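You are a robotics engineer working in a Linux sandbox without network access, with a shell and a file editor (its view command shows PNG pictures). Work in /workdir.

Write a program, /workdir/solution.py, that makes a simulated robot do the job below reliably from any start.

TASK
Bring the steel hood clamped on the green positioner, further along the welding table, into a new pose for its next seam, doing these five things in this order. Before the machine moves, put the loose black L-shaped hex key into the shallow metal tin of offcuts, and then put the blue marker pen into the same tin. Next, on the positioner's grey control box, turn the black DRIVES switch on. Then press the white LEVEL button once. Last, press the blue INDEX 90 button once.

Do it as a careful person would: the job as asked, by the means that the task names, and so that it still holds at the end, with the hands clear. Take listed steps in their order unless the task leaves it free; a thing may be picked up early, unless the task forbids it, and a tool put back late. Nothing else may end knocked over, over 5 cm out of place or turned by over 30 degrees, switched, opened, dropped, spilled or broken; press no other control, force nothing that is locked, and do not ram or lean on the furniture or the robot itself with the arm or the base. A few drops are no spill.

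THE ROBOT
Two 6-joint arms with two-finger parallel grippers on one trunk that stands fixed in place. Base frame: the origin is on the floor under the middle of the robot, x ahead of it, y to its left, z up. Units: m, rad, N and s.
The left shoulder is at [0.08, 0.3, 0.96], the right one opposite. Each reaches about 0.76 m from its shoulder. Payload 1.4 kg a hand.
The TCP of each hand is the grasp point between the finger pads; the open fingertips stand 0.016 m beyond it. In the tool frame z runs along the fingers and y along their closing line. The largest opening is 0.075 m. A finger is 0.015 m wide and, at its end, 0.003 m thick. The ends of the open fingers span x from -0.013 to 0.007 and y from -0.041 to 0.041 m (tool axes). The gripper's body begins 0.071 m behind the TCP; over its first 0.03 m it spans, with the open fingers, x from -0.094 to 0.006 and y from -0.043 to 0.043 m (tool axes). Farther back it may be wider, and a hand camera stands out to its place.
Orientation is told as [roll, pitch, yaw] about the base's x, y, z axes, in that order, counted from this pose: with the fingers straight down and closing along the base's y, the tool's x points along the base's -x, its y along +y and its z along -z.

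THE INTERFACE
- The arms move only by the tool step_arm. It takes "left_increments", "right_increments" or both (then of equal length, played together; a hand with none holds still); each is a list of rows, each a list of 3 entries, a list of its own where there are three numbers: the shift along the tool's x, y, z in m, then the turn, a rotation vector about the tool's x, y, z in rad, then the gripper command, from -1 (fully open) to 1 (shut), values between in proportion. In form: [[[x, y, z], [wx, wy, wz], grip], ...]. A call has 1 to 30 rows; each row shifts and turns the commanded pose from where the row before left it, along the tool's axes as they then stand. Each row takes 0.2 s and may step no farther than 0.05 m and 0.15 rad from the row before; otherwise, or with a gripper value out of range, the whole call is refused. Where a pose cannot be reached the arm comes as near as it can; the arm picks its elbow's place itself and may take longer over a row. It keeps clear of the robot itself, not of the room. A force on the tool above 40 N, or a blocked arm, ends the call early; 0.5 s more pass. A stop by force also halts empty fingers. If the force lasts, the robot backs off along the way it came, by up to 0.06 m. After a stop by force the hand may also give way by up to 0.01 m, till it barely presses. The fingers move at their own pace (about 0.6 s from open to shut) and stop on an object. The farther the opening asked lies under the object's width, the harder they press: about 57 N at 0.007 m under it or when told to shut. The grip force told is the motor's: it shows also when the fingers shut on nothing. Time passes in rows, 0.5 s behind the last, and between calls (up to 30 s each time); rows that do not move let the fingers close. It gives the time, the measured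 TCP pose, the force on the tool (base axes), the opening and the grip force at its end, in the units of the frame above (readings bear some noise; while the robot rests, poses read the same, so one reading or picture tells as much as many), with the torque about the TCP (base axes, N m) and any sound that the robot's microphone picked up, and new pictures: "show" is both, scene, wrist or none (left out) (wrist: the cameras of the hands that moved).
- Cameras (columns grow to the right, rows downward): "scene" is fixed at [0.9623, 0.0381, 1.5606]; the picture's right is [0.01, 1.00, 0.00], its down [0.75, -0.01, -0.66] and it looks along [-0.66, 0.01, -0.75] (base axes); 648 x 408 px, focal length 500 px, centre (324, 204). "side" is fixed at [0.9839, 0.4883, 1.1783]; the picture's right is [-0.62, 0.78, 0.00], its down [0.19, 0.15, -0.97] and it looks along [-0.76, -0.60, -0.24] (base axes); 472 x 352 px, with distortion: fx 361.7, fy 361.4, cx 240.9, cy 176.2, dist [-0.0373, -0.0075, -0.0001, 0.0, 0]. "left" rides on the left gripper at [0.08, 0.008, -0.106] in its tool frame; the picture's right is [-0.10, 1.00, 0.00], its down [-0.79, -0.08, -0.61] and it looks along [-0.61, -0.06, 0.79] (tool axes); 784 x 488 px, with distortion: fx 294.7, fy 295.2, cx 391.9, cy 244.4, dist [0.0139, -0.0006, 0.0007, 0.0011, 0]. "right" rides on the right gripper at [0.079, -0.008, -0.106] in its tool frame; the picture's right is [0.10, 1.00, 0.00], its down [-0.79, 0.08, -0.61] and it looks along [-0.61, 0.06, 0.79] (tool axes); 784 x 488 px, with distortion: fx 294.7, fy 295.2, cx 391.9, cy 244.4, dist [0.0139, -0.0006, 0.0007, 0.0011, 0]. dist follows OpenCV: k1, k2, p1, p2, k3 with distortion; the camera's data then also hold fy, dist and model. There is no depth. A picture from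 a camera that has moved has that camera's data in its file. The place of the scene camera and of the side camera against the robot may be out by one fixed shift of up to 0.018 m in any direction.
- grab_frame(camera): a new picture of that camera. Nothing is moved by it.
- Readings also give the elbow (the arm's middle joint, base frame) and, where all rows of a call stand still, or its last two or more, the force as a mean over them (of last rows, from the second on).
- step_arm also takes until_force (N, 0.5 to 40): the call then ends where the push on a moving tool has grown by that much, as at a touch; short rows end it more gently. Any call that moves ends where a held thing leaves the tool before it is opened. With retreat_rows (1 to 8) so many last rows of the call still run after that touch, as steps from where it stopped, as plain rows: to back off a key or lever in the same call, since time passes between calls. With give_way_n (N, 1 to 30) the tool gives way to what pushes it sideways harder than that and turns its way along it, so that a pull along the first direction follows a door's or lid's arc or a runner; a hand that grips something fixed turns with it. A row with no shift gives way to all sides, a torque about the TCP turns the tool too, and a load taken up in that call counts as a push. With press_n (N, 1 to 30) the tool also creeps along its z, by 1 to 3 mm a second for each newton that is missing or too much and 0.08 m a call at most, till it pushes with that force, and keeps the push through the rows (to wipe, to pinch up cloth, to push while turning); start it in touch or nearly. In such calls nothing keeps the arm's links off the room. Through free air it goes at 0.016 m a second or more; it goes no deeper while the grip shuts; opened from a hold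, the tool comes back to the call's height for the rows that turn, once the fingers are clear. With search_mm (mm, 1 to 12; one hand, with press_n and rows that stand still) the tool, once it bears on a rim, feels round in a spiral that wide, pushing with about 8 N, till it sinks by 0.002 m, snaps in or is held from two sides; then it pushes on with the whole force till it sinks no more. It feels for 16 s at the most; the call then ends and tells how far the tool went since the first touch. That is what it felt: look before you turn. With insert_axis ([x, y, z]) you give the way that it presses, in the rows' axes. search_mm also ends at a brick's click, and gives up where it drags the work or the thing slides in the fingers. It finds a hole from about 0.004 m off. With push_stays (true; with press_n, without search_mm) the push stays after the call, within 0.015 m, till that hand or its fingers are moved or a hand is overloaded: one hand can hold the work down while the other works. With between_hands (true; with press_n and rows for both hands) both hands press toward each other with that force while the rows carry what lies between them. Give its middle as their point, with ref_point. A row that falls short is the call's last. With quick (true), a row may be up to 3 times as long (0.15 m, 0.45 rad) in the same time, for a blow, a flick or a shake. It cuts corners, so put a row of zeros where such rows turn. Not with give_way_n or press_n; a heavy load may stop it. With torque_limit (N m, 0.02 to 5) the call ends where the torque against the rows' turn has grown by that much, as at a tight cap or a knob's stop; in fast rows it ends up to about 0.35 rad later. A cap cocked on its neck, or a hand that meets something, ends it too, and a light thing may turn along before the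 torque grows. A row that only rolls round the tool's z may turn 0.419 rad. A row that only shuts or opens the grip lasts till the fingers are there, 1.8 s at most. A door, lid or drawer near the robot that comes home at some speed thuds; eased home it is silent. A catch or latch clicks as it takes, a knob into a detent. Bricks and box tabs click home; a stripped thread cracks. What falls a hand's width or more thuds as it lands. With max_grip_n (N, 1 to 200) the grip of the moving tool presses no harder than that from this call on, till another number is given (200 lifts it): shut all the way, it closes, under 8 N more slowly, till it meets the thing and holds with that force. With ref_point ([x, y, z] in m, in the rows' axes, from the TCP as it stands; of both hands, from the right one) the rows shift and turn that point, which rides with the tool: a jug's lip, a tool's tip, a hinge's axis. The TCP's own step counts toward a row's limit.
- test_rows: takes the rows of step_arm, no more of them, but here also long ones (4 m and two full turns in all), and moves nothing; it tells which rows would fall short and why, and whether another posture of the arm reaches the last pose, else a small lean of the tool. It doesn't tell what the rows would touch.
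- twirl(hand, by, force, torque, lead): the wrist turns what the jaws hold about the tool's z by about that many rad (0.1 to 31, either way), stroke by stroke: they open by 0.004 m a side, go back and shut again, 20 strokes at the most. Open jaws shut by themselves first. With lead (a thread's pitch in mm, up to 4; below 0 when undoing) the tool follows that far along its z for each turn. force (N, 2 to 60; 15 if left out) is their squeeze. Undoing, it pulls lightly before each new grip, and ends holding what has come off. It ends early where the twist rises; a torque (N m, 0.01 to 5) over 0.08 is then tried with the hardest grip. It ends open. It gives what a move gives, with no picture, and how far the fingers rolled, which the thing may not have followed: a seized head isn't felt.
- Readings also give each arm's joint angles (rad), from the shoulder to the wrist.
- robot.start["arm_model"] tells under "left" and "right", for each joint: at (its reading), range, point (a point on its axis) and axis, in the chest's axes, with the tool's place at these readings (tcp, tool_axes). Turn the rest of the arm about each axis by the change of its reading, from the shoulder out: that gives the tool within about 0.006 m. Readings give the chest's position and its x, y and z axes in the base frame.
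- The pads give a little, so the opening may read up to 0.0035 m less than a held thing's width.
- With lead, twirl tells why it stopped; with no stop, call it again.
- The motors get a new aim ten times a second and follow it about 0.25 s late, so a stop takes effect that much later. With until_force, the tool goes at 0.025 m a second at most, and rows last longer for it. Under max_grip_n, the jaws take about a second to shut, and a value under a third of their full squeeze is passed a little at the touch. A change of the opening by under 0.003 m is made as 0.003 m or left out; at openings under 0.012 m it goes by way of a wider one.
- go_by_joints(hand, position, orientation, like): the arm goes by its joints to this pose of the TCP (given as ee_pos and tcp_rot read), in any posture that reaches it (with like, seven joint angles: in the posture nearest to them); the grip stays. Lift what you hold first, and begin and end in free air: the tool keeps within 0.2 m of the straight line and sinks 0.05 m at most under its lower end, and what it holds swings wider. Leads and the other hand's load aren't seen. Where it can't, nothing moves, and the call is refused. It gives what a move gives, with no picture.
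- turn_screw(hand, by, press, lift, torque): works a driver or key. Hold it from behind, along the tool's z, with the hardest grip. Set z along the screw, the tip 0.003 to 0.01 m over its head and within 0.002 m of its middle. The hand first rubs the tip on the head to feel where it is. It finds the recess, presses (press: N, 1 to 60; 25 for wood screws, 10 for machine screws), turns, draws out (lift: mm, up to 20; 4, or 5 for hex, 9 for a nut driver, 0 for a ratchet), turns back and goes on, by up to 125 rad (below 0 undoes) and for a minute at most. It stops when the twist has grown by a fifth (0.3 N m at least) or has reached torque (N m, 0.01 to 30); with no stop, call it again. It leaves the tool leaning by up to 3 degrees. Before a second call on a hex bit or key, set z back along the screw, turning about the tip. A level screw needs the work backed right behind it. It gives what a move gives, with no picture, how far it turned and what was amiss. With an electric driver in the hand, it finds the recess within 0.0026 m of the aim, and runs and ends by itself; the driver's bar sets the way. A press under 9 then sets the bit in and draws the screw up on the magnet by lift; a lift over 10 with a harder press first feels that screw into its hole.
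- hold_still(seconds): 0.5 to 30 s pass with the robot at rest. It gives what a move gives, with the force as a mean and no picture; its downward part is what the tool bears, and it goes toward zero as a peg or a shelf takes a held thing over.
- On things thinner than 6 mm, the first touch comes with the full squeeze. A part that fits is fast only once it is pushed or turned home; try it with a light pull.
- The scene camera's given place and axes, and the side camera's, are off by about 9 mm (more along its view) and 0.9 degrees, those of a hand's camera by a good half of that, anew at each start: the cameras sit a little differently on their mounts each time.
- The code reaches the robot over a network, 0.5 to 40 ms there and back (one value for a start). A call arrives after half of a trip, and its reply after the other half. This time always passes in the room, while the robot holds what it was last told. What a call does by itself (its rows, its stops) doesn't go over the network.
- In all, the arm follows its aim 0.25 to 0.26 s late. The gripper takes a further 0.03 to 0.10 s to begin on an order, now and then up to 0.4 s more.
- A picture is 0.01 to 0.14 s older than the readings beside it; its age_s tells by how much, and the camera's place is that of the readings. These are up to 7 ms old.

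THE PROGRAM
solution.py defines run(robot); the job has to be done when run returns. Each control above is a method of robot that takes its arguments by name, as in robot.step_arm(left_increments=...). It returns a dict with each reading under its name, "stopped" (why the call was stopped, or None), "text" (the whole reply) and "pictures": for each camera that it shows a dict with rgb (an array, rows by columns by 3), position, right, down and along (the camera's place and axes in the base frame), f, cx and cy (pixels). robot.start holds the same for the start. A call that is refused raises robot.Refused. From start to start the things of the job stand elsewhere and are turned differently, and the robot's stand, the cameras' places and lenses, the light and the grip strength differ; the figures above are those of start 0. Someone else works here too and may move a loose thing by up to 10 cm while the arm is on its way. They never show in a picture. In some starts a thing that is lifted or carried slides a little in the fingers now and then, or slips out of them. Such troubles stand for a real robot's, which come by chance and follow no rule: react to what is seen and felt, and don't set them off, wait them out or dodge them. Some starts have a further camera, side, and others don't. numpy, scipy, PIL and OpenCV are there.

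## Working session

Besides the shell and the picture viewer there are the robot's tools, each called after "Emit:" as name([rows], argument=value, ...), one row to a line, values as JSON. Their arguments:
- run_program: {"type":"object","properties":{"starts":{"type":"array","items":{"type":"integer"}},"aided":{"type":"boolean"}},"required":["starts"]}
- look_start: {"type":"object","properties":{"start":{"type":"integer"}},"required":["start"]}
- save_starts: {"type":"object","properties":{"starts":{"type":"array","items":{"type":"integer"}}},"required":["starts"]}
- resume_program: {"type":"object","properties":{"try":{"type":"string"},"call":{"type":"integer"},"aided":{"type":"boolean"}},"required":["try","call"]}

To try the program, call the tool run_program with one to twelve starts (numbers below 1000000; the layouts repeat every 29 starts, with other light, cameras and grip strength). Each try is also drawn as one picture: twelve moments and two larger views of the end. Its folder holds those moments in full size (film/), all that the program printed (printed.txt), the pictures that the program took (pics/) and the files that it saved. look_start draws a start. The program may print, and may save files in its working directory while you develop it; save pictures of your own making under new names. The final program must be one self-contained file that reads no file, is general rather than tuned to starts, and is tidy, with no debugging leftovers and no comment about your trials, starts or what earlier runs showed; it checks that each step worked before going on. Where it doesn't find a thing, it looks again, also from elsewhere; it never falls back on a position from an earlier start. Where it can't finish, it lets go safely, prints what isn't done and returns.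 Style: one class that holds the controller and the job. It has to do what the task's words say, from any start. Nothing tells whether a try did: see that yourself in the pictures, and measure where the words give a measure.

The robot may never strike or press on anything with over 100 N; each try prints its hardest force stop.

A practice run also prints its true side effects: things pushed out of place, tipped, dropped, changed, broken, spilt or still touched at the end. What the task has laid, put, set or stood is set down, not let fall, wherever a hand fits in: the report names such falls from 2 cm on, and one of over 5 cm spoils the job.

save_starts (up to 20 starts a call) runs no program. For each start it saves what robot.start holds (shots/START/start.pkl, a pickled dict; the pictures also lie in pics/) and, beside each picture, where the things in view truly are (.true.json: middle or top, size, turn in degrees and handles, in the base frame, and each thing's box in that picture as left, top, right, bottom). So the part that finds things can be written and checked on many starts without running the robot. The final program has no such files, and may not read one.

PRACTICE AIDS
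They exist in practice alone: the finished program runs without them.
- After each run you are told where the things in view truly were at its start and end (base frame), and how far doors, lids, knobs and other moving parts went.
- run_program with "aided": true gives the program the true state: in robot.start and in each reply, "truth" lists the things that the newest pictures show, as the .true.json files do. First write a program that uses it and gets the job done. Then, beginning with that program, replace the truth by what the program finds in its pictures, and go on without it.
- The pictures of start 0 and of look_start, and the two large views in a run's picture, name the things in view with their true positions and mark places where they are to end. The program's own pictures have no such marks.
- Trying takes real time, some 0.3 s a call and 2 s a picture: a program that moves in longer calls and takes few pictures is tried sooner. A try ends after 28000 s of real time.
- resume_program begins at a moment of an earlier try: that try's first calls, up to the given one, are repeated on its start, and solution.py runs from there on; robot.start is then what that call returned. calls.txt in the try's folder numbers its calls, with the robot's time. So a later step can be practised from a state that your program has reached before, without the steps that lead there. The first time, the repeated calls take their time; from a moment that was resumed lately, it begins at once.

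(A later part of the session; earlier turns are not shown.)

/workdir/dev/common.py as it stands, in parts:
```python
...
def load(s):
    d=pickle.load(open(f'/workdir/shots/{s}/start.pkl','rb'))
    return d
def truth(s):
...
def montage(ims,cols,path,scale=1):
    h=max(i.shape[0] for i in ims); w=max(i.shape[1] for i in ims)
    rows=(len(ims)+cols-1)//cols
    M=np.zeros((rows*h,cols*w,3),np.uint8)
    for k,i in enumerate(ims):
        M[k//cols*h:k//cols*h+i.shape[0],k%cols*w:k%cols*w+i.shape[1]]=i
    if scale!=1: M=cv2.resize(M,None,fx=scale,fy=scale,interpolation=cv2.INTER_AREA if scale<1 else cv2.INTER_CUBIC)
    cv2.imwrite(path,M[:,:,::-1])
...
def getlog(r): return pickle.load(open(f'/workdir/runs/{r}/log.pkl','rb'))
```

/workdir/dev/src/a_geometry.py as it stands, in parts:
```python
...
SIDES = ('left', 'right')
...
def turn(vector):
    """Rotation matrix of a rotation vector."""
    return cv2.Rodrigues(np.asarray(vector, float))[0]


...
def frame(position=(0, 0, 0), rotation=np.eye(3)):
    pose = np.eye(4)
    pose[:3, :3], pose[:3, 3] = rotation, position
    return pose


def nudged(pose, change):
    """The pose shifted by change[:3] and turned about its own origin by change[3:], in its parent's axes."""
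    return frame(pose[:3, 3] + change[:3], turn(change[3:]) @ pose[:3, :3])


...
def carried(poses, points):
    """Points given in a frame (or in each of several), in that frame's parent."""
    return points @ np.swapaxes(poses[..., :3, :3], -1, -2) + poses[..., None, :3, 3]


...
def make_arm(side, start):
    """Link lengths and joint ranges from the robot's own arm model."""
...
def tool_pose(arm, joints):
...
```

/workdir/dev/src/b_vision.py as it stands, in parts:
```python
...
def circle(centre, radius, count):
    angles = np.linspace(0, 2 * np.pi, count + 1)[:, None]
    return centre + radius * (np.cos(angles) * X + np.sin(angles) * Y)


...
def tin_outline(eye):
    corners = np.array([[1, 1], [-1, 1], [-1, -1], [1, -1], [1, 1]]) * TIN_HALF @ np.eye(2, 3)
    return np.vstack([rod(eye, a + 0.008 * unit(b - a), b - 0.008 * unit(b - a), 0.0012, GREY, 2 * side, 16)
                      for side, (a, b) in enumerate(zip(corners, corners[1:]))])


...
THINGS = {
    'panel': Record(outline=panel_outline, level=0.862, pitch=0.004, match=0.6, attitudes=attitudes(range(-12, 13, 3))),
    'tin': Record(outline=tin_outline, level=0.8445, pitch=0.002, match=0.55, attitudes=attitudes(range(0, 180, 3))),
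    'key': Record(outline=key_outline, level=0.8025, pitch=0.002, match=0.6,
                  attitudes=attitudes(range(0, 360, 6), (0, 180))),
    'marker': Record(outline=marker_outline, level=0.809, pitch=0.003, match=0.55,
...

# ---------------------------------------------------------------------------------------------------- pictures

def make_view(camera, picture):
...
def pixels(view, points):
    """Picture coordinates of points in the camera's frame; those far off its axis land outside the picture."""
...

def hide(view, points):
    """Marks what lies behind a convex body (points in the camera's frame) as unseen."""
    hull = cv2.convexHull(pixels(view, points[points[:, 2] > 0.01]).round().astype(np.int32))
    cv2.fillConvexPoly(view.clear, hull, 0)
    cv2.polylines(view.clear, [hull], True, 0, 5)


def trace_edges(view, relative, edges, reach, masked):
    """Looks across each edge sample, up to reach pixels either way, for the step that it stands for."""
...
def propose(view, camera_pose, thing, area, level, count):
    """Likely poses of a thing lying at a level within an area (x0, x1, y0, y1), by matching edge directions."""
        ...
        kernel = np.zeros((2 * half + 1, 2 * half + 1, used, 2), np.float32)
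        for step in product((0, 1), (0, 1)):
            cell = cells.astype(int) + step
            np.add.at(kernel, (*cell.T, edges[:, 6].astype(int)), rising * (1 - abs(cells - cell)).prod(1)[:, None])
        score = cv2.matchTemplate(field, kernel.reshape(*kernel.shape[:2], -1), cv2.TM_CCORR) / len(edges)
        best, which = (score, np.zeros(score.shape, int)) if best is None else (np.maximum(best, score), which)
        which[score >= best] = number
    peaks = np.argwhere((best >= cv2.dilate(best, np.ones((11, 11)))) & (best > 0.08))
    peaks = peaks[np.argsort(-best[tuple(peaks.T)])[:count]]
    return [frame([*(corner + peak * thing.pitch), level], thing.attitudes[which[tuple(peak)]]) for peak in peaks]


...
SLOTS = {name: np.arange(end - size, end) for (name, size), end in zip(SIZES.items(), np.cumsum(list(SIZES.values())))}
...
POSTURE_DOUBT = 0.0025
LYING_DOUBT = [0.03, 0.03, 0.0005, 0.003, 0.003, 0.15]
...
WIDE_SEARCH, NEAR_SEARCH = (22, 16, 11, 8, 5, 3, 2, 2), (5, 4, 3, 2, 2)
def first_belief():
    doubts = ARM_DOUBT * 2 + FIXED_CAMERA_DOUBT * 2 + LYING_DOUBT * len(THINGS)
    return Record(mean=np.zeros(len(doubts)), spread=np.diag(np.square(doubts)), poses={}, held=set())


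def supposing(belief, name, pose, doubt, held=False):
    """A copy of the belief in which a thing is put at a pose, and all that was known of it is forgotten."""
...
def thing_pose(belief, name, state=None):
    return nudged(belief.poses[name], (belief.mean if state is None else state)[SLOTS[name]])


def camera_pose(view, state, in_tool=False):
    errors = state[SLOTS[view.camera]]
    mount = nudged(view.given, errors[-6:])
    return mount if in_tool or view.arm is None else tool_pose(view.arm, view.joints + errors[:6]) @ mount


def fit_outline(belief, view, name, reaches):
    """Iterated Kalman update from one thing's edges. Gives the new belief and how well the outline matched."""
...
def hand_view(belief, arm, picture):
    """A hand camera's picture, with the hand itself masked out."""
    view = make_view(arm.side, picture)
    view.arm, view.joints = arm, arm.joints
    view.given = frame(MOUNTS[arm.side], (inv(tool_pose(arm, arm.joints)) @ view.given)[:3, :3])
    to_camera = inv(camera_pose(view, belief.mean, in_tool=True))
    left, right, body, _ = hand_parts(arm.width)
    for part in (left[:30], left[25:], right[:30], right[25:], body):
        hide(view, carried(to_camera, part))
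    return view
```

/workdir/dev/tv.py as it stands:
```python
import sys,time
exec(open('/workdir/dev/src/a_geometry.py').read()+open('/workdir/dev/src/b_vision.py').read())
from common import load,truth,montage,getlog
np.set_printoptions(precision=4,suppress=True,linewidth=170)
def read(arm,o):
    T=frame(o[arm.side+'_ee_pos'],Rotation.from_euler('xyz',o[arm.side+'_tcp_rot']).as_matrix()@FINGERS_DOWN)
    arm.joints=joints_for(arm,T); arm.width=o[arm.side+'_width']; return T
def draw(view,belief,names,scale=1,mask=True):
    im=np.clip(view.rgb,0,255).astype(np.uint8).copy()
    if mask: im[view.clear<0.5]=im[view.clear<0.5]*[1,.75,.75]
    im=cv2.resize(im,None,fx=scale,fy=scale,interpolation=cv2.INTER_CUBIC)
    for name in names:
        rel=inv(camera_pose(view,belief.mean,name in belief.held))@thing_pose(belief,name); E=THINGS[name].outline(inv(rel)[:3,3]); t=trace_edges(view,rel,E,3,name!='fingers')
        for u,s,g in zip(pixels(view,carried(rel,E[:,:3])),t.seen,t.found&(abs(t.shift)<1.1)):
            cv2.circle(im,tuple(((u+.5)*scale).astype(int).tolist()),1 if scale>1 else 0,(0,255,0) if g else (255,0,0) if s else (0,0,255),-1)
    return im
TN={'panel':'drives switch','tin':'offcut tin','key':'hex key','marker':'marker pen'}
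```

View /workdir/dev/z.png

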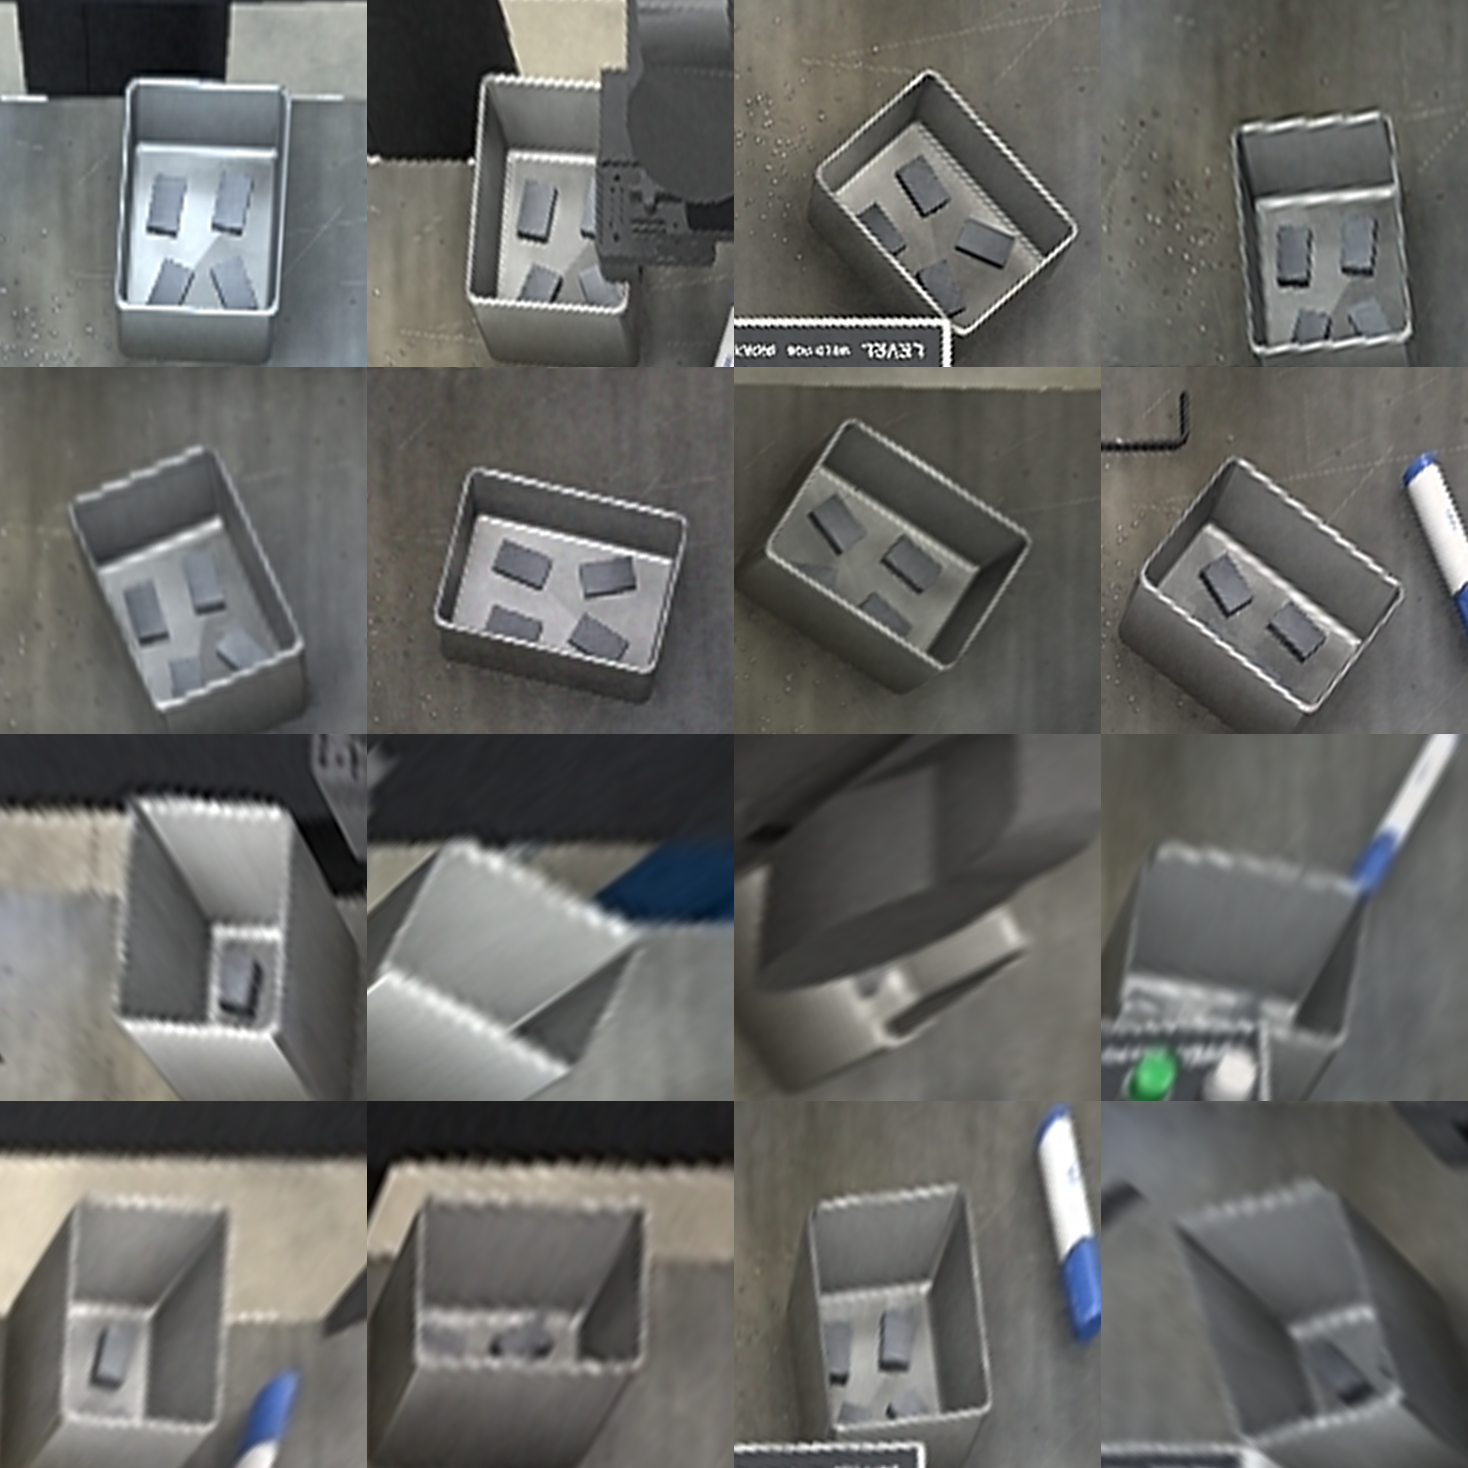

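```bash
cd /workdir/dev; cat > t4.py <<'E'
from tv import *
import re
src=open('src/b_vision.py').read()
src=src.replace("    peaks = peaks[np.argsort","    global BEST; BEST=best\n    peaks = peaks[np.argsort")
exec(src)
for s in [0,6,8,9,13,17,22]:
    d=load(s); T=truth(s); v=make_view('scene',d['pictures']['scene']); th=THINGS['tin']
    C=propose(v,v.given,th,(0.2,0.7,-0.42,0.45),th.level,5)
    i=((np.array(T['offcut tin']['centre'][:2])-[0.2,-0.42])/0.002).astype(int)
    print(s,T['offcut tin']['centre'],T['offcut tin']['yaw'],BEST.max(),BEST[i[0]-15:i[0]+15,i[1]-15:i[1]+15].max(),[c[:2,3].round(3) for c in C])
E
python t4.py
```

```text
0 [0.333, 0.056, 0.822] -3.0 0.36310375 0.36310375 [array([0.342, 0.068]), array([ 0.592, -0.006]), array([ 0.592, -0.154]), array([ 0.612, -0.174]), array([0.612, 0.014])]
6 [0.515, -0.045, 0.822] 42.0 0.31075442 0.23842084 [array([ 0.646, -0.24 ]), array([ 0.646, -0.096]), array([ 0.666, -0.076]), array([ 0.684, -0.076]), array([ 0.646, -0.16 ])]
8 [0.444, -0.003, 0.822] 6.0 0.3291536 0.26160425 [array([ 0.628, -0.032]), array([ 0.694, -0.052]), array([ 0.608, -0.052]), array([ 0.674, -0.032]), array([ 0.672, -0.218])]
9 [0.372, 0.02, 0.822] 25.0 0.32590005 0.23255761 [array([ 0.54 , -0.122]), array([ 0.578, -0.102]), array([ 0.538, -0.272]), array([ 0.556, -0.122]), array([ 0.56 , -0.102])]
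13 [0.391, 0.03, 0.822] 76.0 0.38472947 0.25868225 [array([ 0.6 , -0.06]), array([ 0.62, -0.04]), array([ 0.6  , -0.206]), array([ 0.62 , -0.226]), array([ 0.638, -0.04 ])]
17 [0.405, 0.049, 0.822] -122.0 0.3823859 0.26876432 [array([ 0.636, -0.02 ]), array([0.656, 0.   ]), array([0.674, 0.   ]), array([ 0.652, -0.02 ]), array([0.402, 0.036])]
22 [0.486, -0.058, 0.822] -128.0 0.3093693 0.23138481 [array([ 0.652, -0.116]), array([ 0.672, -0.096]), array([ 0.668, -0.116]), array([ 0.688, -0.096]), array([ 0.5  , -0.038])]
```

```bash
cd /workdir/dev; python - <<'E'
p='src/b_vision.py'; s=open(p).read()
s=s.replace('''def hide(view, points):
    """Marks what lies behind a convex body (points in the camera's frame) as unseen."""
    hull = cv2.convexHull(pixels(view, points[points[:, 2] > 0.01]).round().astype(np.int32))
    cv2.fillConvexPoly(view.clear, hull, 0)
    cv2.polylines(view.clear, [hull], True, 0, 5)
''','''def without(view, *bodies):
    """The view with convex bodies (each as points in the camera's frame) masked out."""
    clear = view.clear.copy()
    for points in bodies:
        if (points[:, 2] > 0.01).any():
            hull = cv2.convexHull(pixels(view, points[points[:, 2] > 0.01]).round().astype(np.int32))
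            cv2.polylines(cv2.fillConvexPoly(clear, hull, 0), [hull], True, 0, 4)
    return Record(**{**vars(view), 'clear': clear})


def block(x0, x1, y0, y1, z0, z1):
    return np.array(list(product(np.linspace(x0, x1, 5), np.linspace(y0, y1, 5), (z0, z1))))
''')
s=s.replace('''    for part in (left[:30], left[25:], right[:30], right[25:], body):
        hide(view, carried(to_camera, part))
    return view
''','''    return without(view, *(carried(to_camera, part) for part in (left[:30], left[25:], right[:30], right[25:], body)))


def uncluttered(belief, view, names):
    """The view with the named things masked out where they are believed to stand."""
    bodies = {'panel': block(-0.13, 0.057, -0.247, 0.04, 0, 0), 'tin': block(-0.07, 0.07, -0.05, 0.05, -0.044, 0)}
    to_camera = inv(camera_pose(view, belief.mean))
    return without(view, *(carried(to_camera @ thing_pose(belief, name), bodies[name])
                           for name in names if name in belief.poses))
''')
open(p,'w').write(s)
E
cat > t2.py <<'E'
from tv import *
cams=sys.argv[1].split(','); 
for s in range(int(sys.argv[2]),int(sys.argv[3])):
  d=load(s); T=truth(s)
  for cam in cams:
    b=first_belief(); v0=make_view(cam,d['pictures'][cam]); line=f'{s:2d} {cam:5s}'; t0=time.time()
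    for name in TN:
        v=uncluttered(b,v0,{'panel':[],'tin':['panel'],'key':['panel','tin'],'marker':['panel']}[name])
        th=THINGS[name]; area=(0.5,0.85,-0.25,0.3) if name=='panel' else (0.2,0.7,-0.42,0.45)
        R=[]
        for c in propose(v,camera_pose(v,b.mean),th,area,th.level,6):
            b2,q=fit_outline(supposing(b,name,c,LYING_DOUBT),v,name,NEAR_SEARCH)
            e=np.linalg.norm(thing_pose(b2,name)[:2,3]-T[TN[name]]['centre'][:2]) if TN[name] in T else 9
            if q.seen>0.3: R.append((q.match,q.seen,e,b2))
        good=[r for r in R if r[2]<0.045]; bad=[r for r in R if r[2]>=0.045]
        g=max(good,key=lambda r:r[0]) if good else None; w=max(bad,key=lambda r:r[0]) if bad else None
        line+=f' | {name[0]} '+('%.2f/%.1f %2.0f'%(g[0],g[1],g[2]*1e3) if g else '--')+(' x%.2f/%.1f'%w[:2] if w and w[0]>0.4 else '')
        if g and g[0]>0.55: b=g[3]
        if name=='key' and w and w[0]>0.6: cv2.imwrite(f'fp_{cam}{s}.png',draw(v,w[3],['key'],2)[...,::-1])
    print(line,flush=True)
E
export OMP_NUM_THREADS=1; (python t2.py scene 0 40 > o1.txt 2>&1 & python t2.py side 0 40 > o2.txt 2>&1; wait); cut -d'|' -f1,3- o1.txt; head -30 o2.txt | cut -d'|' -f1,3-; ls fp_*
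```

```text
 0 scene | t 0.94/1.0 12 | k 0.98/1.0 11 x0.59/1.0 | m 0.74/1.0 12
 1 scene | t 0.87/1.0 22 | k 1.00/1.0 27 x0.51/1.0 | m 0.62/1.0 23
 2 scene | t 0.74/1.0 10 | k 0.86/0.9 12 x0.56/1.0 | m 0.67/1.0 13
 3 scene | t 0.87/1.0 20 | k 0.93/1.0 22 x0.50/1.0 | m 0.32/1.0 18
 4 scene | t 0.77/1.0 13 | k 0.95/1.0 13 x0.56/1.0 | m 0.86/1.0 11
 5 scene | t 0.49/1.0 12 | k -- x0.45/1.0 | m 0.75/1.0 13
 6 scene | t 0.89/1.0 22 | k 0.86/0.7 22 x0.52/1.0 | m 0.83/1.0 23
 7 scene | t 0.85/1.0 19 | k 0.88/1.0 20 x0.56/1.0 | m 0.73/1.0 19
 8 scene | t 0.91/1.0 16 x0.56/0.8 | k 0.95/1.0 15 x0.53/1.0 | m 0.90/1.0 17
 9 scene | t 0.74/1.0 19 | k -- x0.44/1.0 | m 0.57/1.0 20
10 scene | t 0.87/1.0 19 | k 0.97/1.0 18 x0.59/1.0 | m 0.91/1.0 17
11 scene | t 0.80/1.0  8 | k 0.92/1.0  9 x0.59/1.0 | m 0.81/1.0  6
12 scene | t 0.86/1.0 20 | k 0.93/1.0 22 x0.50/1.0 | m 0.90/1.0 21
13 scene | t 0.76/1.0  8 | k 0.97/1.0  7 x0.69/1.0 | m 0.64/1.0  8
14 scene | t 0.86/1.0 17 | k 0.94/1.0 16 x0.58/1.0 | m 0.73/1.0 18
15 scene | t 0.77/1.0  6 | k 0.92/1.0  6 x0.60/1.0 | m 0.70/1.0  5
16 scene | t 0.63/1.0 11 | k 0.93/1.0 12 x0.52/1.0 | m 0.86/1.0 10
17 scene | t 0.90/1.0 15 | k 0.99/1.0 15 x0.51/1.0 | m 0.83/1.0 13
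18 scene | t 0.70/1.0 20 | k 0.81/1.0 19 x0.59/1.0 | m 0.90/1.0 19
19 scene | t 0.84/1.0 18 | k 0.94/1.0 16 x0.52/1.0 | m 0.82/1.0 18
20 scene | t 0.88/1.0 13 | k 0.95/0.7 14 x0.44/1.0 | m 0.90/1.0 12
21 scene | t 0.74/1.0 17 | k 0.97/1.0 15 x0.65/1.0 | m 0.27/1.0 23
22 scene | t 0.88/1.0  5 | k 0.87/1.0  4 x0.54/1.0 | m 0.88/1.0  8
23 scene | t 0.97/1.0  6 | k 0.98/1.0  4 x0.78/1.0 | m 0.78/1.0  4
24 scene | t 0.81/1.0  8 | k -- x0.52/1.0 | m 0.89/1.0  8
25 scene | t 0.83/1.0 17 | k 1.00/1.0 17 x0.54/1.0 | m 0.71/1.0 18
26 scene | t 0.94/1.0 28 | k 0.99/1.0 29 x0.53/1.0 | m 0.50/1.0 29
27 scene | t 0.86/1.0 12 | k 0.93/1.0 10 x0.73/0.7 | m 0.87/1.0 13
28 scene | t 0.84/1.0 14 | k 0.99/1.0 17 x0.81/1.0 | m 0.90/1.0 16
29 scene | t 0.89/1.0 25 | k 0.97/1.0 23 x0.46/1.0 | m 0.44/1.0 26
30 scene | t 0.93/1.0 16 | k 0.72/0.9 15 x0.46/1.0 | m 0.88/1.0 17
31 scene | t 0.86/1.0 15 | k -- x0.64/1.0 | m 0.68/1.0 11
32 scene | t 0.81/1.0 21 | k 0.93/1.0 22 x0.52/1.0 | m 0.44/1.0 27
33 scene | t 0.92/1.0  9 | k 0.57/1.0  8 x0.61/1.0 | m 0.80/1.0 10 x0.44/1.0
34 scene | t 0.56/1.0 14 | k -- x0.59/1.0 | m 0.84/1.0 13
35 scene | t 0.94/1.0 11 | k 0.81/0.7 11 x0.56/1.0 | m 0.85/1.0 13
36 scene | t 0.76/1.0 16 | k 0.92/1.0 16 x0.58/1.0 | m 0.73/1.0 16
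37 scene | t 0.92/1.0 15 | k 0.96/1.0 15 x0.49/1.0 | m 0.88/1.0 17
38 scene | t 0.77/1.0  8 | k -- | m 0.93/1.0 10 x0.43/1.0
39 scene | t 0.88/1.0  8 | k 0.97/1.0  9 x0.51/1.0 | m 0.27/1.0 13
 0 side  | t 0.47/1.0 16 | k 1.00/1.0 20 x0.66/1.0 | m 0.79/1.0 17
 1 side  | t 0.31/1.0  8 | k 0.62/0.8  5 x0.45/1.0 | m 0.69/0.9  9 x0.44/1.0
 2 side  | t 0.15/1.0 19 | k 0.89/0.9 17 x0.55/1.0 | m 0.84/1.0 13
 3 side  | t 0.94/1.0 13 | k 0.95/1.0 17 x0.49/1.0 | m 0.64/1.0 13
 4 side  | t 0.52/0.8 17 | k 0.97/1.0 20 | m 0.38/1.0 16
 5 side  | t 0.49/1.0 10 | k -- x0.48/1.0 | m 0.82/1.0 11
 6 side  | t 0.89/0.9 10 | k 0.82/0.8  8 x0.70/1.0 | m 0.80/1.0 14
 7 side  | t 0.44/1.0  9 | k 0.98/1.0 14 x0.65/1.0 | m 0.83/1.0 13
 8 side  | t 0.74/1.0 10 | k 0.89/1.0 10 x0.47/1.0 | m 0.88/1.0 13
 9 side  | t 0.84/1.0 11 | k 0.94/1.0  9 x0.74/1.0 | m 0.77/1.0 13
10 side  | t -- | k 0.99/1.0  9 | m 0.78/1.0  5
11 side  | t -- | k 0.99/1.0 14 x0.57/1.0 | m 0.79/1.0 15
12 side  | t 0.54/1.0 16 | k 0.95/1.0 17 x0.52/1.0 | m 0.73/1.0 17
13 side  | t 0.47/1.0 10 | k 0.89/1.0 13 x0.44/0.9 | m 0.82/1.0 10
14 side  | t 0.44/1.0  4 | k 1.00/1.0 10 x0.68/1.0 | m 0.79/1.0  9
15 side  | t 0.66/1.0  6 | k 0.90/1.0  9 | m 0.91/1.0  9
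16 side  | t 0.34/1.0 25 | k 0.92/1.0 27 | m 0.74/1.0 20
17 side  | t 0.72/1.0 15 | k 0.98/1.0 16 | m 0.89/1.0 15
18 side  | t 0.34/1.0  3 | k 0.93/1.0  2 x0.58/1.0 | m 0.82/1.0  5
19 side  | t 0.35/1.0  9 | k 0.97/1.0 11 x0.51/1.0 | m 0.72/1.0 13
20 side  | t 0.82/1.0  6 | k 0.93/0.8  4 x0.57/1.0 | m 0.80/1.0 10
21 side  | t 0.69/1.0 20 | k 0.96/1.0 21 x0.52/1.0 | m 0.87/1.0 24
22 side  | t 0.89/1.0 15 | k 0.89/0.8 16 x0.44/1.0 | m 0.76/1.0 16
23 side  | t 0.57/1.0  9 | k 0.83/1.0  8 x0.49/1.0 | m 0.59/1.0 11
24 side  | t 0.57/1.0 16 | k 1.00/1.0 15 x0.42/1.0 | m 0.58/1.0 19
25 side  | t 0.64/1.0 10 | k 0.97/1.0  9 x0.65/0.9 | m 0.75/1.0 12
26 side  | t 0.54/1.0 14 | k 0.94/1.0 18 | m 0.76/1.0 19
27 side  | t 0.79/1.0  6 | k -- | m 0.56/1.0  4
28 side  | t 0.31/1.0 20 | k 0.96/1.0 18 x0.51/1.0 | m 0.69/1.0 18 x0.46/0.6
29 side  | t -- | k 0.97/1.0 16 x0.55/1.0 | m 0.68/1.0  3
fp_scene13.png
fp_scene21.png
fp_scene23.png
fp_scene27.png
fp_scene28.png
fp_scene31.png
fp_scene33.png
fp_side0.png
fp_side14.png
fp_side25.png
fp_side37.png
fp_side6.png
fp_side7.png
fp_side9.png
```

```bash
cd /workdir/dev; rm fp_*; cat > t5.py <<'E'
from tv import *
def best_of(b,v,name,cands,reaches):
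    R=[fit_outline(supposing(b,name,c,LYING_DOUBT),v,name,reaches) for c in cands]
    return max(R,key=lambda r:r[1].match*(r[1].seen>0.25)) if R else (b,Record(match=0,seen=0,strain=0))
for run in sys.argv[1:]:
    L=getlog(run); d=L[0][1]; b=first_belief(); arms={h:make_arm(h,d) for h in SIDES}
    for h in SIDES:
        read(arms[h],d); b,q=fit_outline(supposing(b,'fingers',frame(),[1e-4]*6,True),hand_view(b,arms[h],d['pictures'][h]),'fingers',WIDE_SEARCH)
    v=make_view('scene',d['pictures']['scene']); th=THINGS['panel']
    b,q=best_of(b,v,'panel',propose(v,v.given,th,(0.5,0.85,-0.25,0.3),th.level,3),NEAR_SEARCH); b0=b
    out=[]
    for j,l in enumerate(L):
        if l[0]!='panel': continue
        h=l[2]; read(arms[h],l[1]); v=hand_view(b0,arms[h],l[1]['pictures'][h]); p=thing_pose(b0,'panel')[:3,3]
        t0=time.time()
        C=[nudged(c,np.array([0,0,-dz,0,0,0])) for dz in (-0.012,0,0.012) for c in propose(v,camera_pose(v,b0.mean),th,(p[0]-.07,p[0]+.07,p[1]-.07,p[1]+.07),th.level+dz,2)]
        b1,q1=best_of(b0,v,'panel',C,WIDE_SEARCH); b2,q2=fit_outline(b0,v,'panel',WIDE_SEARCH)
        out.append('%s%.2f/%.1f/%.1f(%.2f)'%(h[0],q1.match,q1.seen,q1.strain,q2.match))
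    print(run,' '.join(out),time.time()-t0)
E
export OMP_NUM_THREADS=1; python t5.py 004_start0 004_start9 & python t5.py 004_start17; wait
```

```text
004_start17 r0.75/0.9/1.4(0.70) r0.71/0.9/1.2(0.68) r0.77/0.5/1.3(0.75) r0.72/0.4/0.9(0.71) r0.60/0.4/1.4(0.50) r0.62/0.3/1.6(0.00) r0.79/0.3/1.6(0.35) r0.38/0.5/0.6(0.07) r0.79/0.5/0.8(0.75) r0.80/0.4/0.7(0.15) r0.75/0.3/0.4(0.00) r0.66/0.9/1.2(0.64) l0.64/0.8/1.7(0.10) l0.70/0.7/1.8(0.12) l0.69/1.0/2.1(0.21) l0.69/0.6/1.7(0.10) l0.74/0.4/2.0(0.16) l0.54/0.4/1.9(0.26) l0.58/0.7/1.8(0.05) l0.50/1.0/1.4(0.04) l0.66/0.8/1.5(0.09) l0.84/0.6/1.5(0.16) l0.78/0.5/1.5(0.15) l0.75/0.6/1.3(0.15) 0.37375354766845703
004_start0 r0.78/0.9/0.9(0.76) r0.67/0.7/0.7(0.71) r0.76/0.6/1.0(0.73) r0.67/0.4/1.0(0.63) r0.69/0.4/1.4(0.66) r0.68/0.3/1.4(0.00) r0.79/0.3/1.5(0.78) r0.67/0.5/1.3(0.32) r0.59/0.5/0.5(0.59) r0.66/0.4/0.2(0.64) r0.69/0.3/0.3(0.65) r0.68/0.9/1.1(0.65) l0.68/0.8/1.0(0.71) l0.63/0.6/0.5(0.64) l0.67/0.9/1.2(0.62) l0.76/0.5/0.4(0.70) l0.70/0.4/0.5(0.72) l0.70/0.4/0.7(0.62) l0.71/0.7/0.2(0.66) l0.53/1.0/0.4(0.50) l0.60/0.8/1.0(0.59) l0.81/0.7/0.7(0.77) l0.72/0.6/0.7(0.74) l0.80/0.6/0.5(0.84) 0.358062744140625
004_start9 r0.79/0.9/1.4(0.15) r0.75/0.6/1.4(0.78) r0.76/0.6/1.5(0.18) r0.71/0.4/1.9(0.20) r0.71/0.4/1.6(0.10) r0.69/0.4/1.9(0.09) r0.74/0.4/1.8(0.21) r0.66/0.6/1.5(0.15) r0.73/0.6/1.5(0.19) r0.67/0.4/1.2(0.15) r0.78/0.4/1.4(0.14) r0.76/0.9/1.3(0.20) l0.70/0.6/3.0(0.73) l0.64/0.6/1.6(0.15) l0.72/1.0/2.3(0.69) l0.78/0.7/1.9(0.14) l0.77/0.4/1.8(0.19) l0.57/0.4/1.8(0.25) l0.73/0.8/2.1(0.67) l0.53/1.0/2.2(0.51) l0.62/0.9/1.3(0.13) l0.68/0.7/1.3(0.25) l0.72/0.7/1.4(0.23) l0.79/0.7/1.7(0.69) 0.33765292167663574
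```

```bash
cd /workdir/dev; cat > t6.py <<'E'
from tv import *
import pickle
def best_of(b,v,name,cands,reaches):
    R=[fit_outline(supposing(b,name,c,LYING_DOUBT),v,name,reaches) for c in cands]
    return max(R,key=lambda r:r[1].match*(r[1].seen>0.25)) if R else (b,Record(match=0,seen=0,strain=0))
ims=[]; KEEP=[]
for run in sys.argv[1:]:
    L=getlog(run); d=L[0][1]; b=first_belief(); arms={h:make_arm(h,d) for h in SIDES}; TT={t['name']:t for t in d['truth']}
    for h in SIDES:
        read(arms[h],d); b,q=fit_outline(supposing(b,'fingers',frame(),[1e-4]*6,True),hand_view(b,arms[h],d['pictures'][h]),'fingers',WIDE_SEARCH)
    v=make_view('scene',d['pictures']['scene']); th=THINGS['panel']
    b,q=best_of(b,v,'panel',propose(v,v.given,th,(0.5,0.85,-0.25,0.3),th.level,3),NEAR_SEARCH)
    b=supposing(b,'tin',frame([*TT['offcut tin']['centre'][:2],0.8445],turn(np.radians(TT['offcut tin']['yaw'])*Z)),LYING_DOUBT)
    first=set()
    for j,l in enumerate(L):
        if l[0] not in('panel','tin'): continue
        h=l[2]; name=l[0]; th=THINGS[name]; arm=arms[h]; read(arm,l[1]); i=SLOTS[h][:6]; b.spread[i,i]+=POSTURE_DOUBT**2
        v=hand_view(b,arm,l[1]['pictures'][h]); p=thing_pose(b,name)[:3,3]
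        tip=lambda b:(inv(thing_pose(b,name))@tool_pose(arm,arm.joints+b.mean[i]))[:3,3]
        b1,q=fit_outline(b,v,name,WIDE_SEARCH[2:]); how='track'
        if q.match<0.5:
            C=[nudged(c,np.array([0,0,-dz,0,0,0])) for dz in (-0.016,-0.008,0,0.008,0.016) for c in propose(v,camera_pose(v,b.mean),th,(p[0]-.07,p[0]+.07,p[1]-.07,p[1]+.07),th.level+dz,2)]
            b1,q=best_of(b,v,name,C,WIDE_SEARCH[2:]); how='find '
        print(run[4:],j,h[0],name,how,'%.2f/%.1f/%.1f'%(q.match,q.seen,q.strain),((tip(b1)-tip(b))*1e3).round(1),((thing_pose(b1,name)[:2,3]-TT[TN[name]]['centre'][:2])*1e3).round(1))
        if q.match>0.5: b=b1; KEEP.append((name,v,inv(camera_pose(v,b.mean))@thing_pose(b,name),q))
        if j in (3,6,10,14) and len(ims)<4: ims.append(draw(v,b,[name],2)[:700,200:1400])
montage(ims,2,'z.png',0.7); pickle.dump(KEEP,open('keep.pkl','wb'))
E
python t6.py 004_start9 004_start17 004_start0 > o1.txt; head -72 o1.txt | cut -c6- | sed 's/  */ /g'
```

```text
9 3 r tin track 0.74/1.0/1.6 [-1.5 -4. -2.5] [-8.3 3.3]
9 4 r tin track 0.72/0.9/0.9 [-0.1 -1.8 -0.6] [-8.5 5.1]
9 5 r tin track 0.61/0.9/0.5 [-0.1 0.3 0.3] [-8.4 4.9]
9 6 r tin track 0.63/0.9/1.3 [ 0.7 -1.3 -0.6] [-8.8 4.7]
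9 7 r tin track 0.87/0.9/1.8 [-1.2 1.6 -0.2] [-8.9 4.6]
9 8 r tin track 0.78/1.0/0.8 [-0.3 -0.7 0.5] [-8.8 4.6]
9 9 r panel track 0.77/0.9/2.8 [-13.5 0.1 1.7] [-3.6 1.5]
9 10 r panel track 0.75/0.6/1.1 [ 0.3 -0.7 0.6] [-3.7 2.5]
9 11 r panel track 0.66/0.6/1.2 [-0. -1.2 -0.3] [-4.1 3.1]
9 12 r panel track 0.67/0.4/1.3 [-0.6 -0.6 -0.2] [-4.1 3.3]
9 13 r panel track 0.60/0.4/1.1 [-0.3 0.1 -1.5] [-4. 3.8]
9 14 r panel track 0.61/0.4/1.7 [-1. 2.3 -0.3] [-4.2 3.8]
9 15 r panel track 0.70/0.4/1.9 [ 1.3 -2.3 0.3] [-4.3 3.9]
9 16 r panel track 0.67/0.6/2.6 [-1.6 2.2 0.5] [-4.1 3.7]
9 17 r panel track 0.72/0.6/1.7 [ 1.6 -0.4 0.1] [-4.2 4.3]
9 18 r panel track 0.61/0.4/2.1 [ 0.2 -2.7 -0.7] [-3.7 3.8]
9 19 r panel track 0.83/0.4/1.4 [-0.5 1.9 0.2] [-4.1 3.8]
9 20 r panel track 0.70/0.9/1.1 [ 0.6 -1.2 -0. ] [-4. 3.8]
9 22 l tin track 0.77/1.0/2.3 [-9.4 -3.3 2.3] [-4.2 1. ]
9 23 l tin track 0.62/0.9/2.1 [-0. 3.3 -0.6] [-2.7 -0.3]
9 24 l tin track 0.56/0.9/1.1 [ 0.2 -0.3 -0.9] [-1.8 -1.1]
9 25 l tin find 0.42/0.9/0.4 [-1.5 1. -0.2] [ 0.1 -1.6]
9 26 l tin track 0.72/1.0/0.6 [-0.4 0.3 0.6] [-1.4 -1.5]
9 27 l tin track 0.70/1.0/1.0 [-0.2 -0.3 -0.1] [-1. -1.8]
9 28 l panel track 0.71/0.6/3.9 [ 0.4 5.7 -0. ] [ 3.1 -13.3]
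9 29 l panel track 0.67/0.6/0.7 [ 0.1 -0. -0.8] [ 3. -13.]
9 30 l panel track 0.70/1.0/2.2 [-1.5 -1.7 -0.8] [ 3.4 -14.2]
9 31 l panel track 0.75/0.7/1.4 [0.4 0.7 1.1] [ 3.6 -14.7]
9 32 l panel track 0.75/0.5/1.8 [-0.5 1.1 0.4] [ 4. -15.8]
9 33 l panel track 0.66/0.4/1.0 [-0.7 -0.3 0.1] [ 4.1 -15.8]
9 34 l panel track 0.63/0.8/2.2 [ 1.9 2.1 -0.3] [ 4.2 -16.2]
9 35 l panel track 0.54/1.0/1.1 [ 0.2 -0.5 -0.7] [ 4.3 -16.5]
9 36 l panel track 0.63/0.9/0.8 [ 0.1 -0.7 0.1] [ 4.3 -16.4]
9 37 l panel track 0.71/0.7/1.6 [-0.9 -1.4 -0.6] [ 4.3 -16.5]
9 38 l panel track 0.60/0.7/1.7 [-0.6 0. 0. ] [ 4.4 -16.6]
9 39 l panel track 0.75/0.7/1.7 [ 1.8 2. -0.4] [ 4.5 -16.6]
17 3 r tin track 0.91/0.7/0.9 [-2.7 -5.8 2.9] [ 8.5 -2.1]
17 4 r tin track 0.61/1.0/1.7 [ 1.7 2.4 -1. ] [ 8.1 -1.2]
17 5 r tin track 0.63/1.0/1.4 [-0.9 -1.7 0.3] [ 8.5 -3. ]
17 6 r tin track 0.64/0.9/1.1 [ 0.1 1.2 -0.4] [ 8.3 -3.2]
17 7 r tin track 0.92/0.9/0.6 [ 0.1 -0.6 -0.4] [ 8.3 -3.3]
17 8 r tin track 0.76/1.0/0.9 [-0.6 0.5 1. ] [ 8.1 -3.3]
17 9 r panel find 0.72/0.9/2.3 [-18.2 19.4 -0.7] [10.8 -5.6]
17 10 r panel track 0.71/0.9/1.7 [ 1. -1.6 0.9] [10.9 -5.9]
17 11 r panel track 0.75/0.5/1.8 [-0.4 -1.9 -0.3] [11.6 -7. ]
17 12 r panel track 0.76/0.4/1.5 [-1.4 0.6 -1.2] [12.2 -6.9]
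17 13 r panel track 0.53/0.4/1.3 [-0.4 0.3 -0.9] [12. -7.3]
17 14 r panel track 0.56/0.3/1.6 [-1.3 1.6 -0.8] [12.2 -7.2]
17 15 r panel track 0.75/0.3/2.3 [ 2. -2.9 0. ] [12.3 -7.3]
17 16 r panel track 0.53/0.5/1.8 [-1.4 2.6 -0.2] [12.4 -7.7]
17 17 r panel track 0.82/0.5/0.8 [0.4 0.3 1. ] [12.3 -7.7]
17 18 r panel track 0.85/0.3/1.7 [ 1.3 -3. -0.7] [12.4 -7.7]
17 19 r panel track 0.86/0.3/2.1 [-1.9 2.6 -0.3] [12.6 -6.8]
17 20 r panel track 0.61/0.9/1.6 [ 1.4 -2.3 -0.1] [12.9 -6.8]
17 22 l tin find 0.90/1.0/1.1 [ 7. 17.5 -0.7] [-5.1 -2.3]
17 23 l tin track 0.71/1.0/0.6 [-0.6 -0.7 0.1] [-5.5 -1.6]
17 24 l tin track 0.58/0.9/2.0 [ 0.1 -2.4 -1.1] [-5.5 -0.8]
17 25 l tin track 0.53/0.9/1.1 [-0.8 -0.2 0.9] [-6.2 -0.2]
17 26 l tin track 0.70/1.0/1.2 [-0.5 1. -0.3] [-6.5 0.3]
17 27 l tin track 0.83/1.0/0.6 [ 0.3 -0. -0.4] [-6.7 0.3]
17 28 l panel track 0.66/0.8/2.0 [14.7 -6.1 -1.7] [ 3.3 13.8]
17 29 l panel track 0.63/0.7/2.2 [ 2.1 2.4 -0.3] [ 3. 14.4]
17 30 l panel track 0.68/1.0/1.1 [-0.8 -1. -0.3] [ 2.7 15.1]
17 31 l panel track 0.67/0.6/1.0 [-0.7 -0.7 0.6] [ 2.8 14.9]
17 32 l panel track 0.62/0.4/0.8 [ 0.1 -0. -0.2] [ 2.5 15.5]
17 33 l panel track 0.66/0.4/2.2 [-0.8 0.1 0.3] [ 2.5 15.5]
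17 34 l panel track 0.59/0.7/2.5 [ 2.1 2.5 -0.2] [ 2.7 15.1]
17 35 l panel find 0.50/1.0/0.9 [ 0.3 0.2 -0.8] [ 2.7 15. ]
17 36 l panel track 0.64/0.8/1.7 [ 0.8 -0.8 -0.9] [ 2.7 15.3]
17 37 l panel track 0.78/0.6/1.3 [-0.8 -1.6 -0.2] [ 2.7 15.3]
17 38 l panel track 0.73/0.5/1.4 [-0.8 -1.3 -0.2] [ 2.8 15. ]
17 39 l panel track 0.76/0.6/2.1 [1.7 3. 0. ] [ 2.9 15. ]
```

View /workdir/dev/z.png

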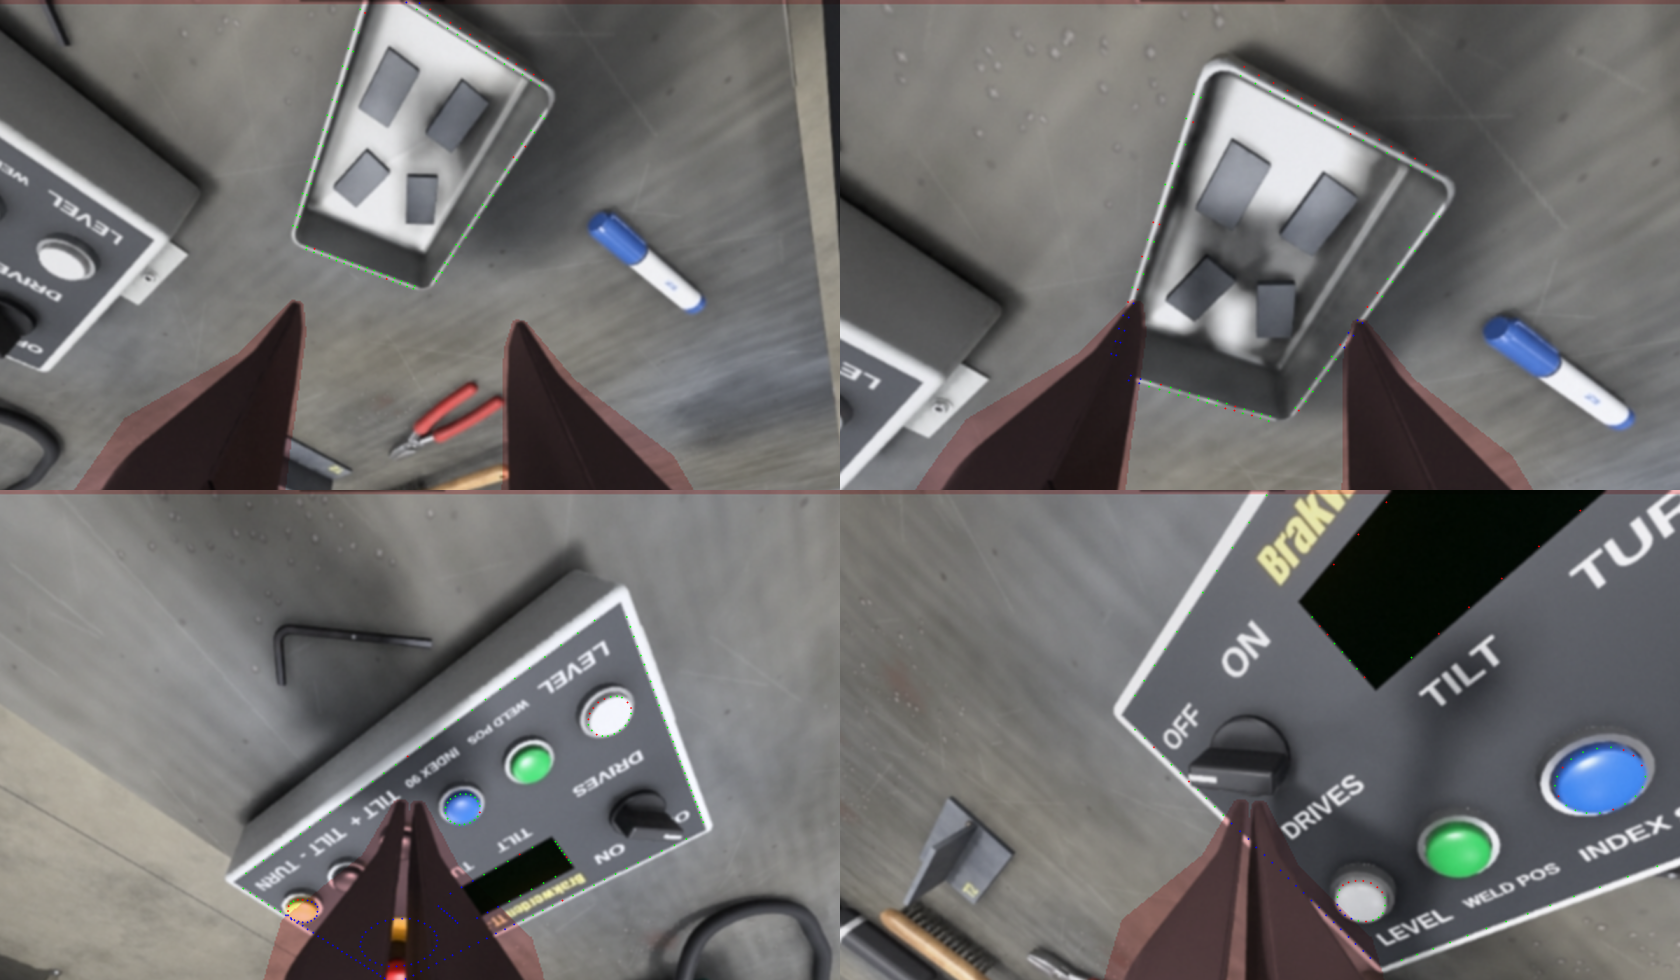

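```bash
cd /workdir/dev; cat > t7.py <<'E'
from tv import *
import pickle,collections
def stats(K):
  D=collections.defaultdict(list)
  for name,v,rel,q in K:
    E=THINGS[name].outline(inv(rel)[:3,3]); t=trace_edges(v,rel,E,3,True)
    P=carried(rel,E[:,:3]); mm=norm(P,axis=1)/v.focal[0]*1e3
    part=E[:,7].astype(int).astype(float)
    if name=='panel':
        i=np.nonzero(part==4)[0]; part[i]+=np.arange(len(i))//8/10
    for p in np.unique(part):
        m=(part==p)&t.seen
        if m.sum()>=3: D[name,p].append(((t.found&(abs(t.shift)<1.1))[m].mean(),t.found[m].mean(),np.median((t.shift*mm)[m&t.found]) if (m&t.found).any() else np.nan))
  for k in sorted(D): a=np.array(D[k]); print(k[0],k[1],len(a),'good %.2f found %.2f shift mm %.2f ± %.2f'%(a[:,0].mean(),a[:,1].mean(),np.nanmedian(a[:,2]),np.nanstd(a[:,2])))
if __name__=='__main__':
  K=pickle.load(open('keep.pkl','rb')); stats(K)
  ims=[]
  for name,v,rel,q in [k for k in K if k[0]=='tin'][1:36:6]:
    im=draw(v,Record(mean=np.zeros(66),held=set(),poses={}),[],4,False); E=tin_outline(inv(rel)[:3,3]); U=(pixels(v,carried(rel,E[:,:3]))+.5)*4
    for u in U: cv2.circle(im,tuple(u.astype(int).tolist()),1,(255,0,0),-1)
    c=U[[0,32,64,96]][np.argmin(abs(U[[0,32,64,96]]-[1568,500]).sum(1))].astype(int); c=np.clip(c,[250,200],[2800,1700]); ims.append(im[c[1]-200:c[1]+200,c[0]-250:c[0]+250])
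  montage(ims,3,'z.png')
E
python t7.py
```

```text
panel 0.0 66 good 0.95 found 0.95 shift mm -0.01 ± 0.08
panel 1.0 67 good 0.93 found 0.93 shift mm -0.05 ± 0.15
panel 2.0 71 good 0.92 found 0.93 shift mm -0.01 ± 0.25
panel 3.0 34 good 0.73 found 0.78 shift mm -0.08 ± 0.32
panel 4.0 59 good 0.83 found 0.89 shift mm 0.21 ± 0.35
panel 4.1 59 good 0.90 found 0.92 shift mm 0.15 ± 0.26
panel 4.2 54 good 0.59 found 0.84 shift mm 0.86 ± 0.26
panel 4.3 40 good 0.68 found 0.83 shift mm 0.81 ± 0.49
panel 5.0 37 good 0.76 found 0.79 shift mm 0.13 ± 0.22
panel 6.0 60 good 0.61 found 0.68 shift mm -0.10 ± 0.19
panel 7.0 26 good 0.47 found 0.61 shift mm 0.58 ± 0.45
panel 8.0 65 good 0.49 found 0.65 shift mm -0.09 ± 0.33
tin 0.0 35 good 0.84 found 0.87 shift mm 0.27 ± 0.24
tin 1.0 35 good 0.90 found 0.93 shift mm 0.20 ± 0.16
tin 2.0 35 good 0.64 found 0.79 shift mm 0.28 ± 0.48
tin 3.0 35 good 0.89 found 0.93 shift mm 0.25 ± 0.20
tin 4.0 35 good 0.89 found 0.92 shift mm 0.23 ± 0.21
tin 5.0 35 good 0.87 found 0.90 shift mm 0.27 ± 0.21
tin 6.0 34 good 0.85 found 0.89 shift mm 0.23 ± 0.31
tin 7.0 34 good 0.81 found 0.88 shift mm 0.32 ± 0.28
```

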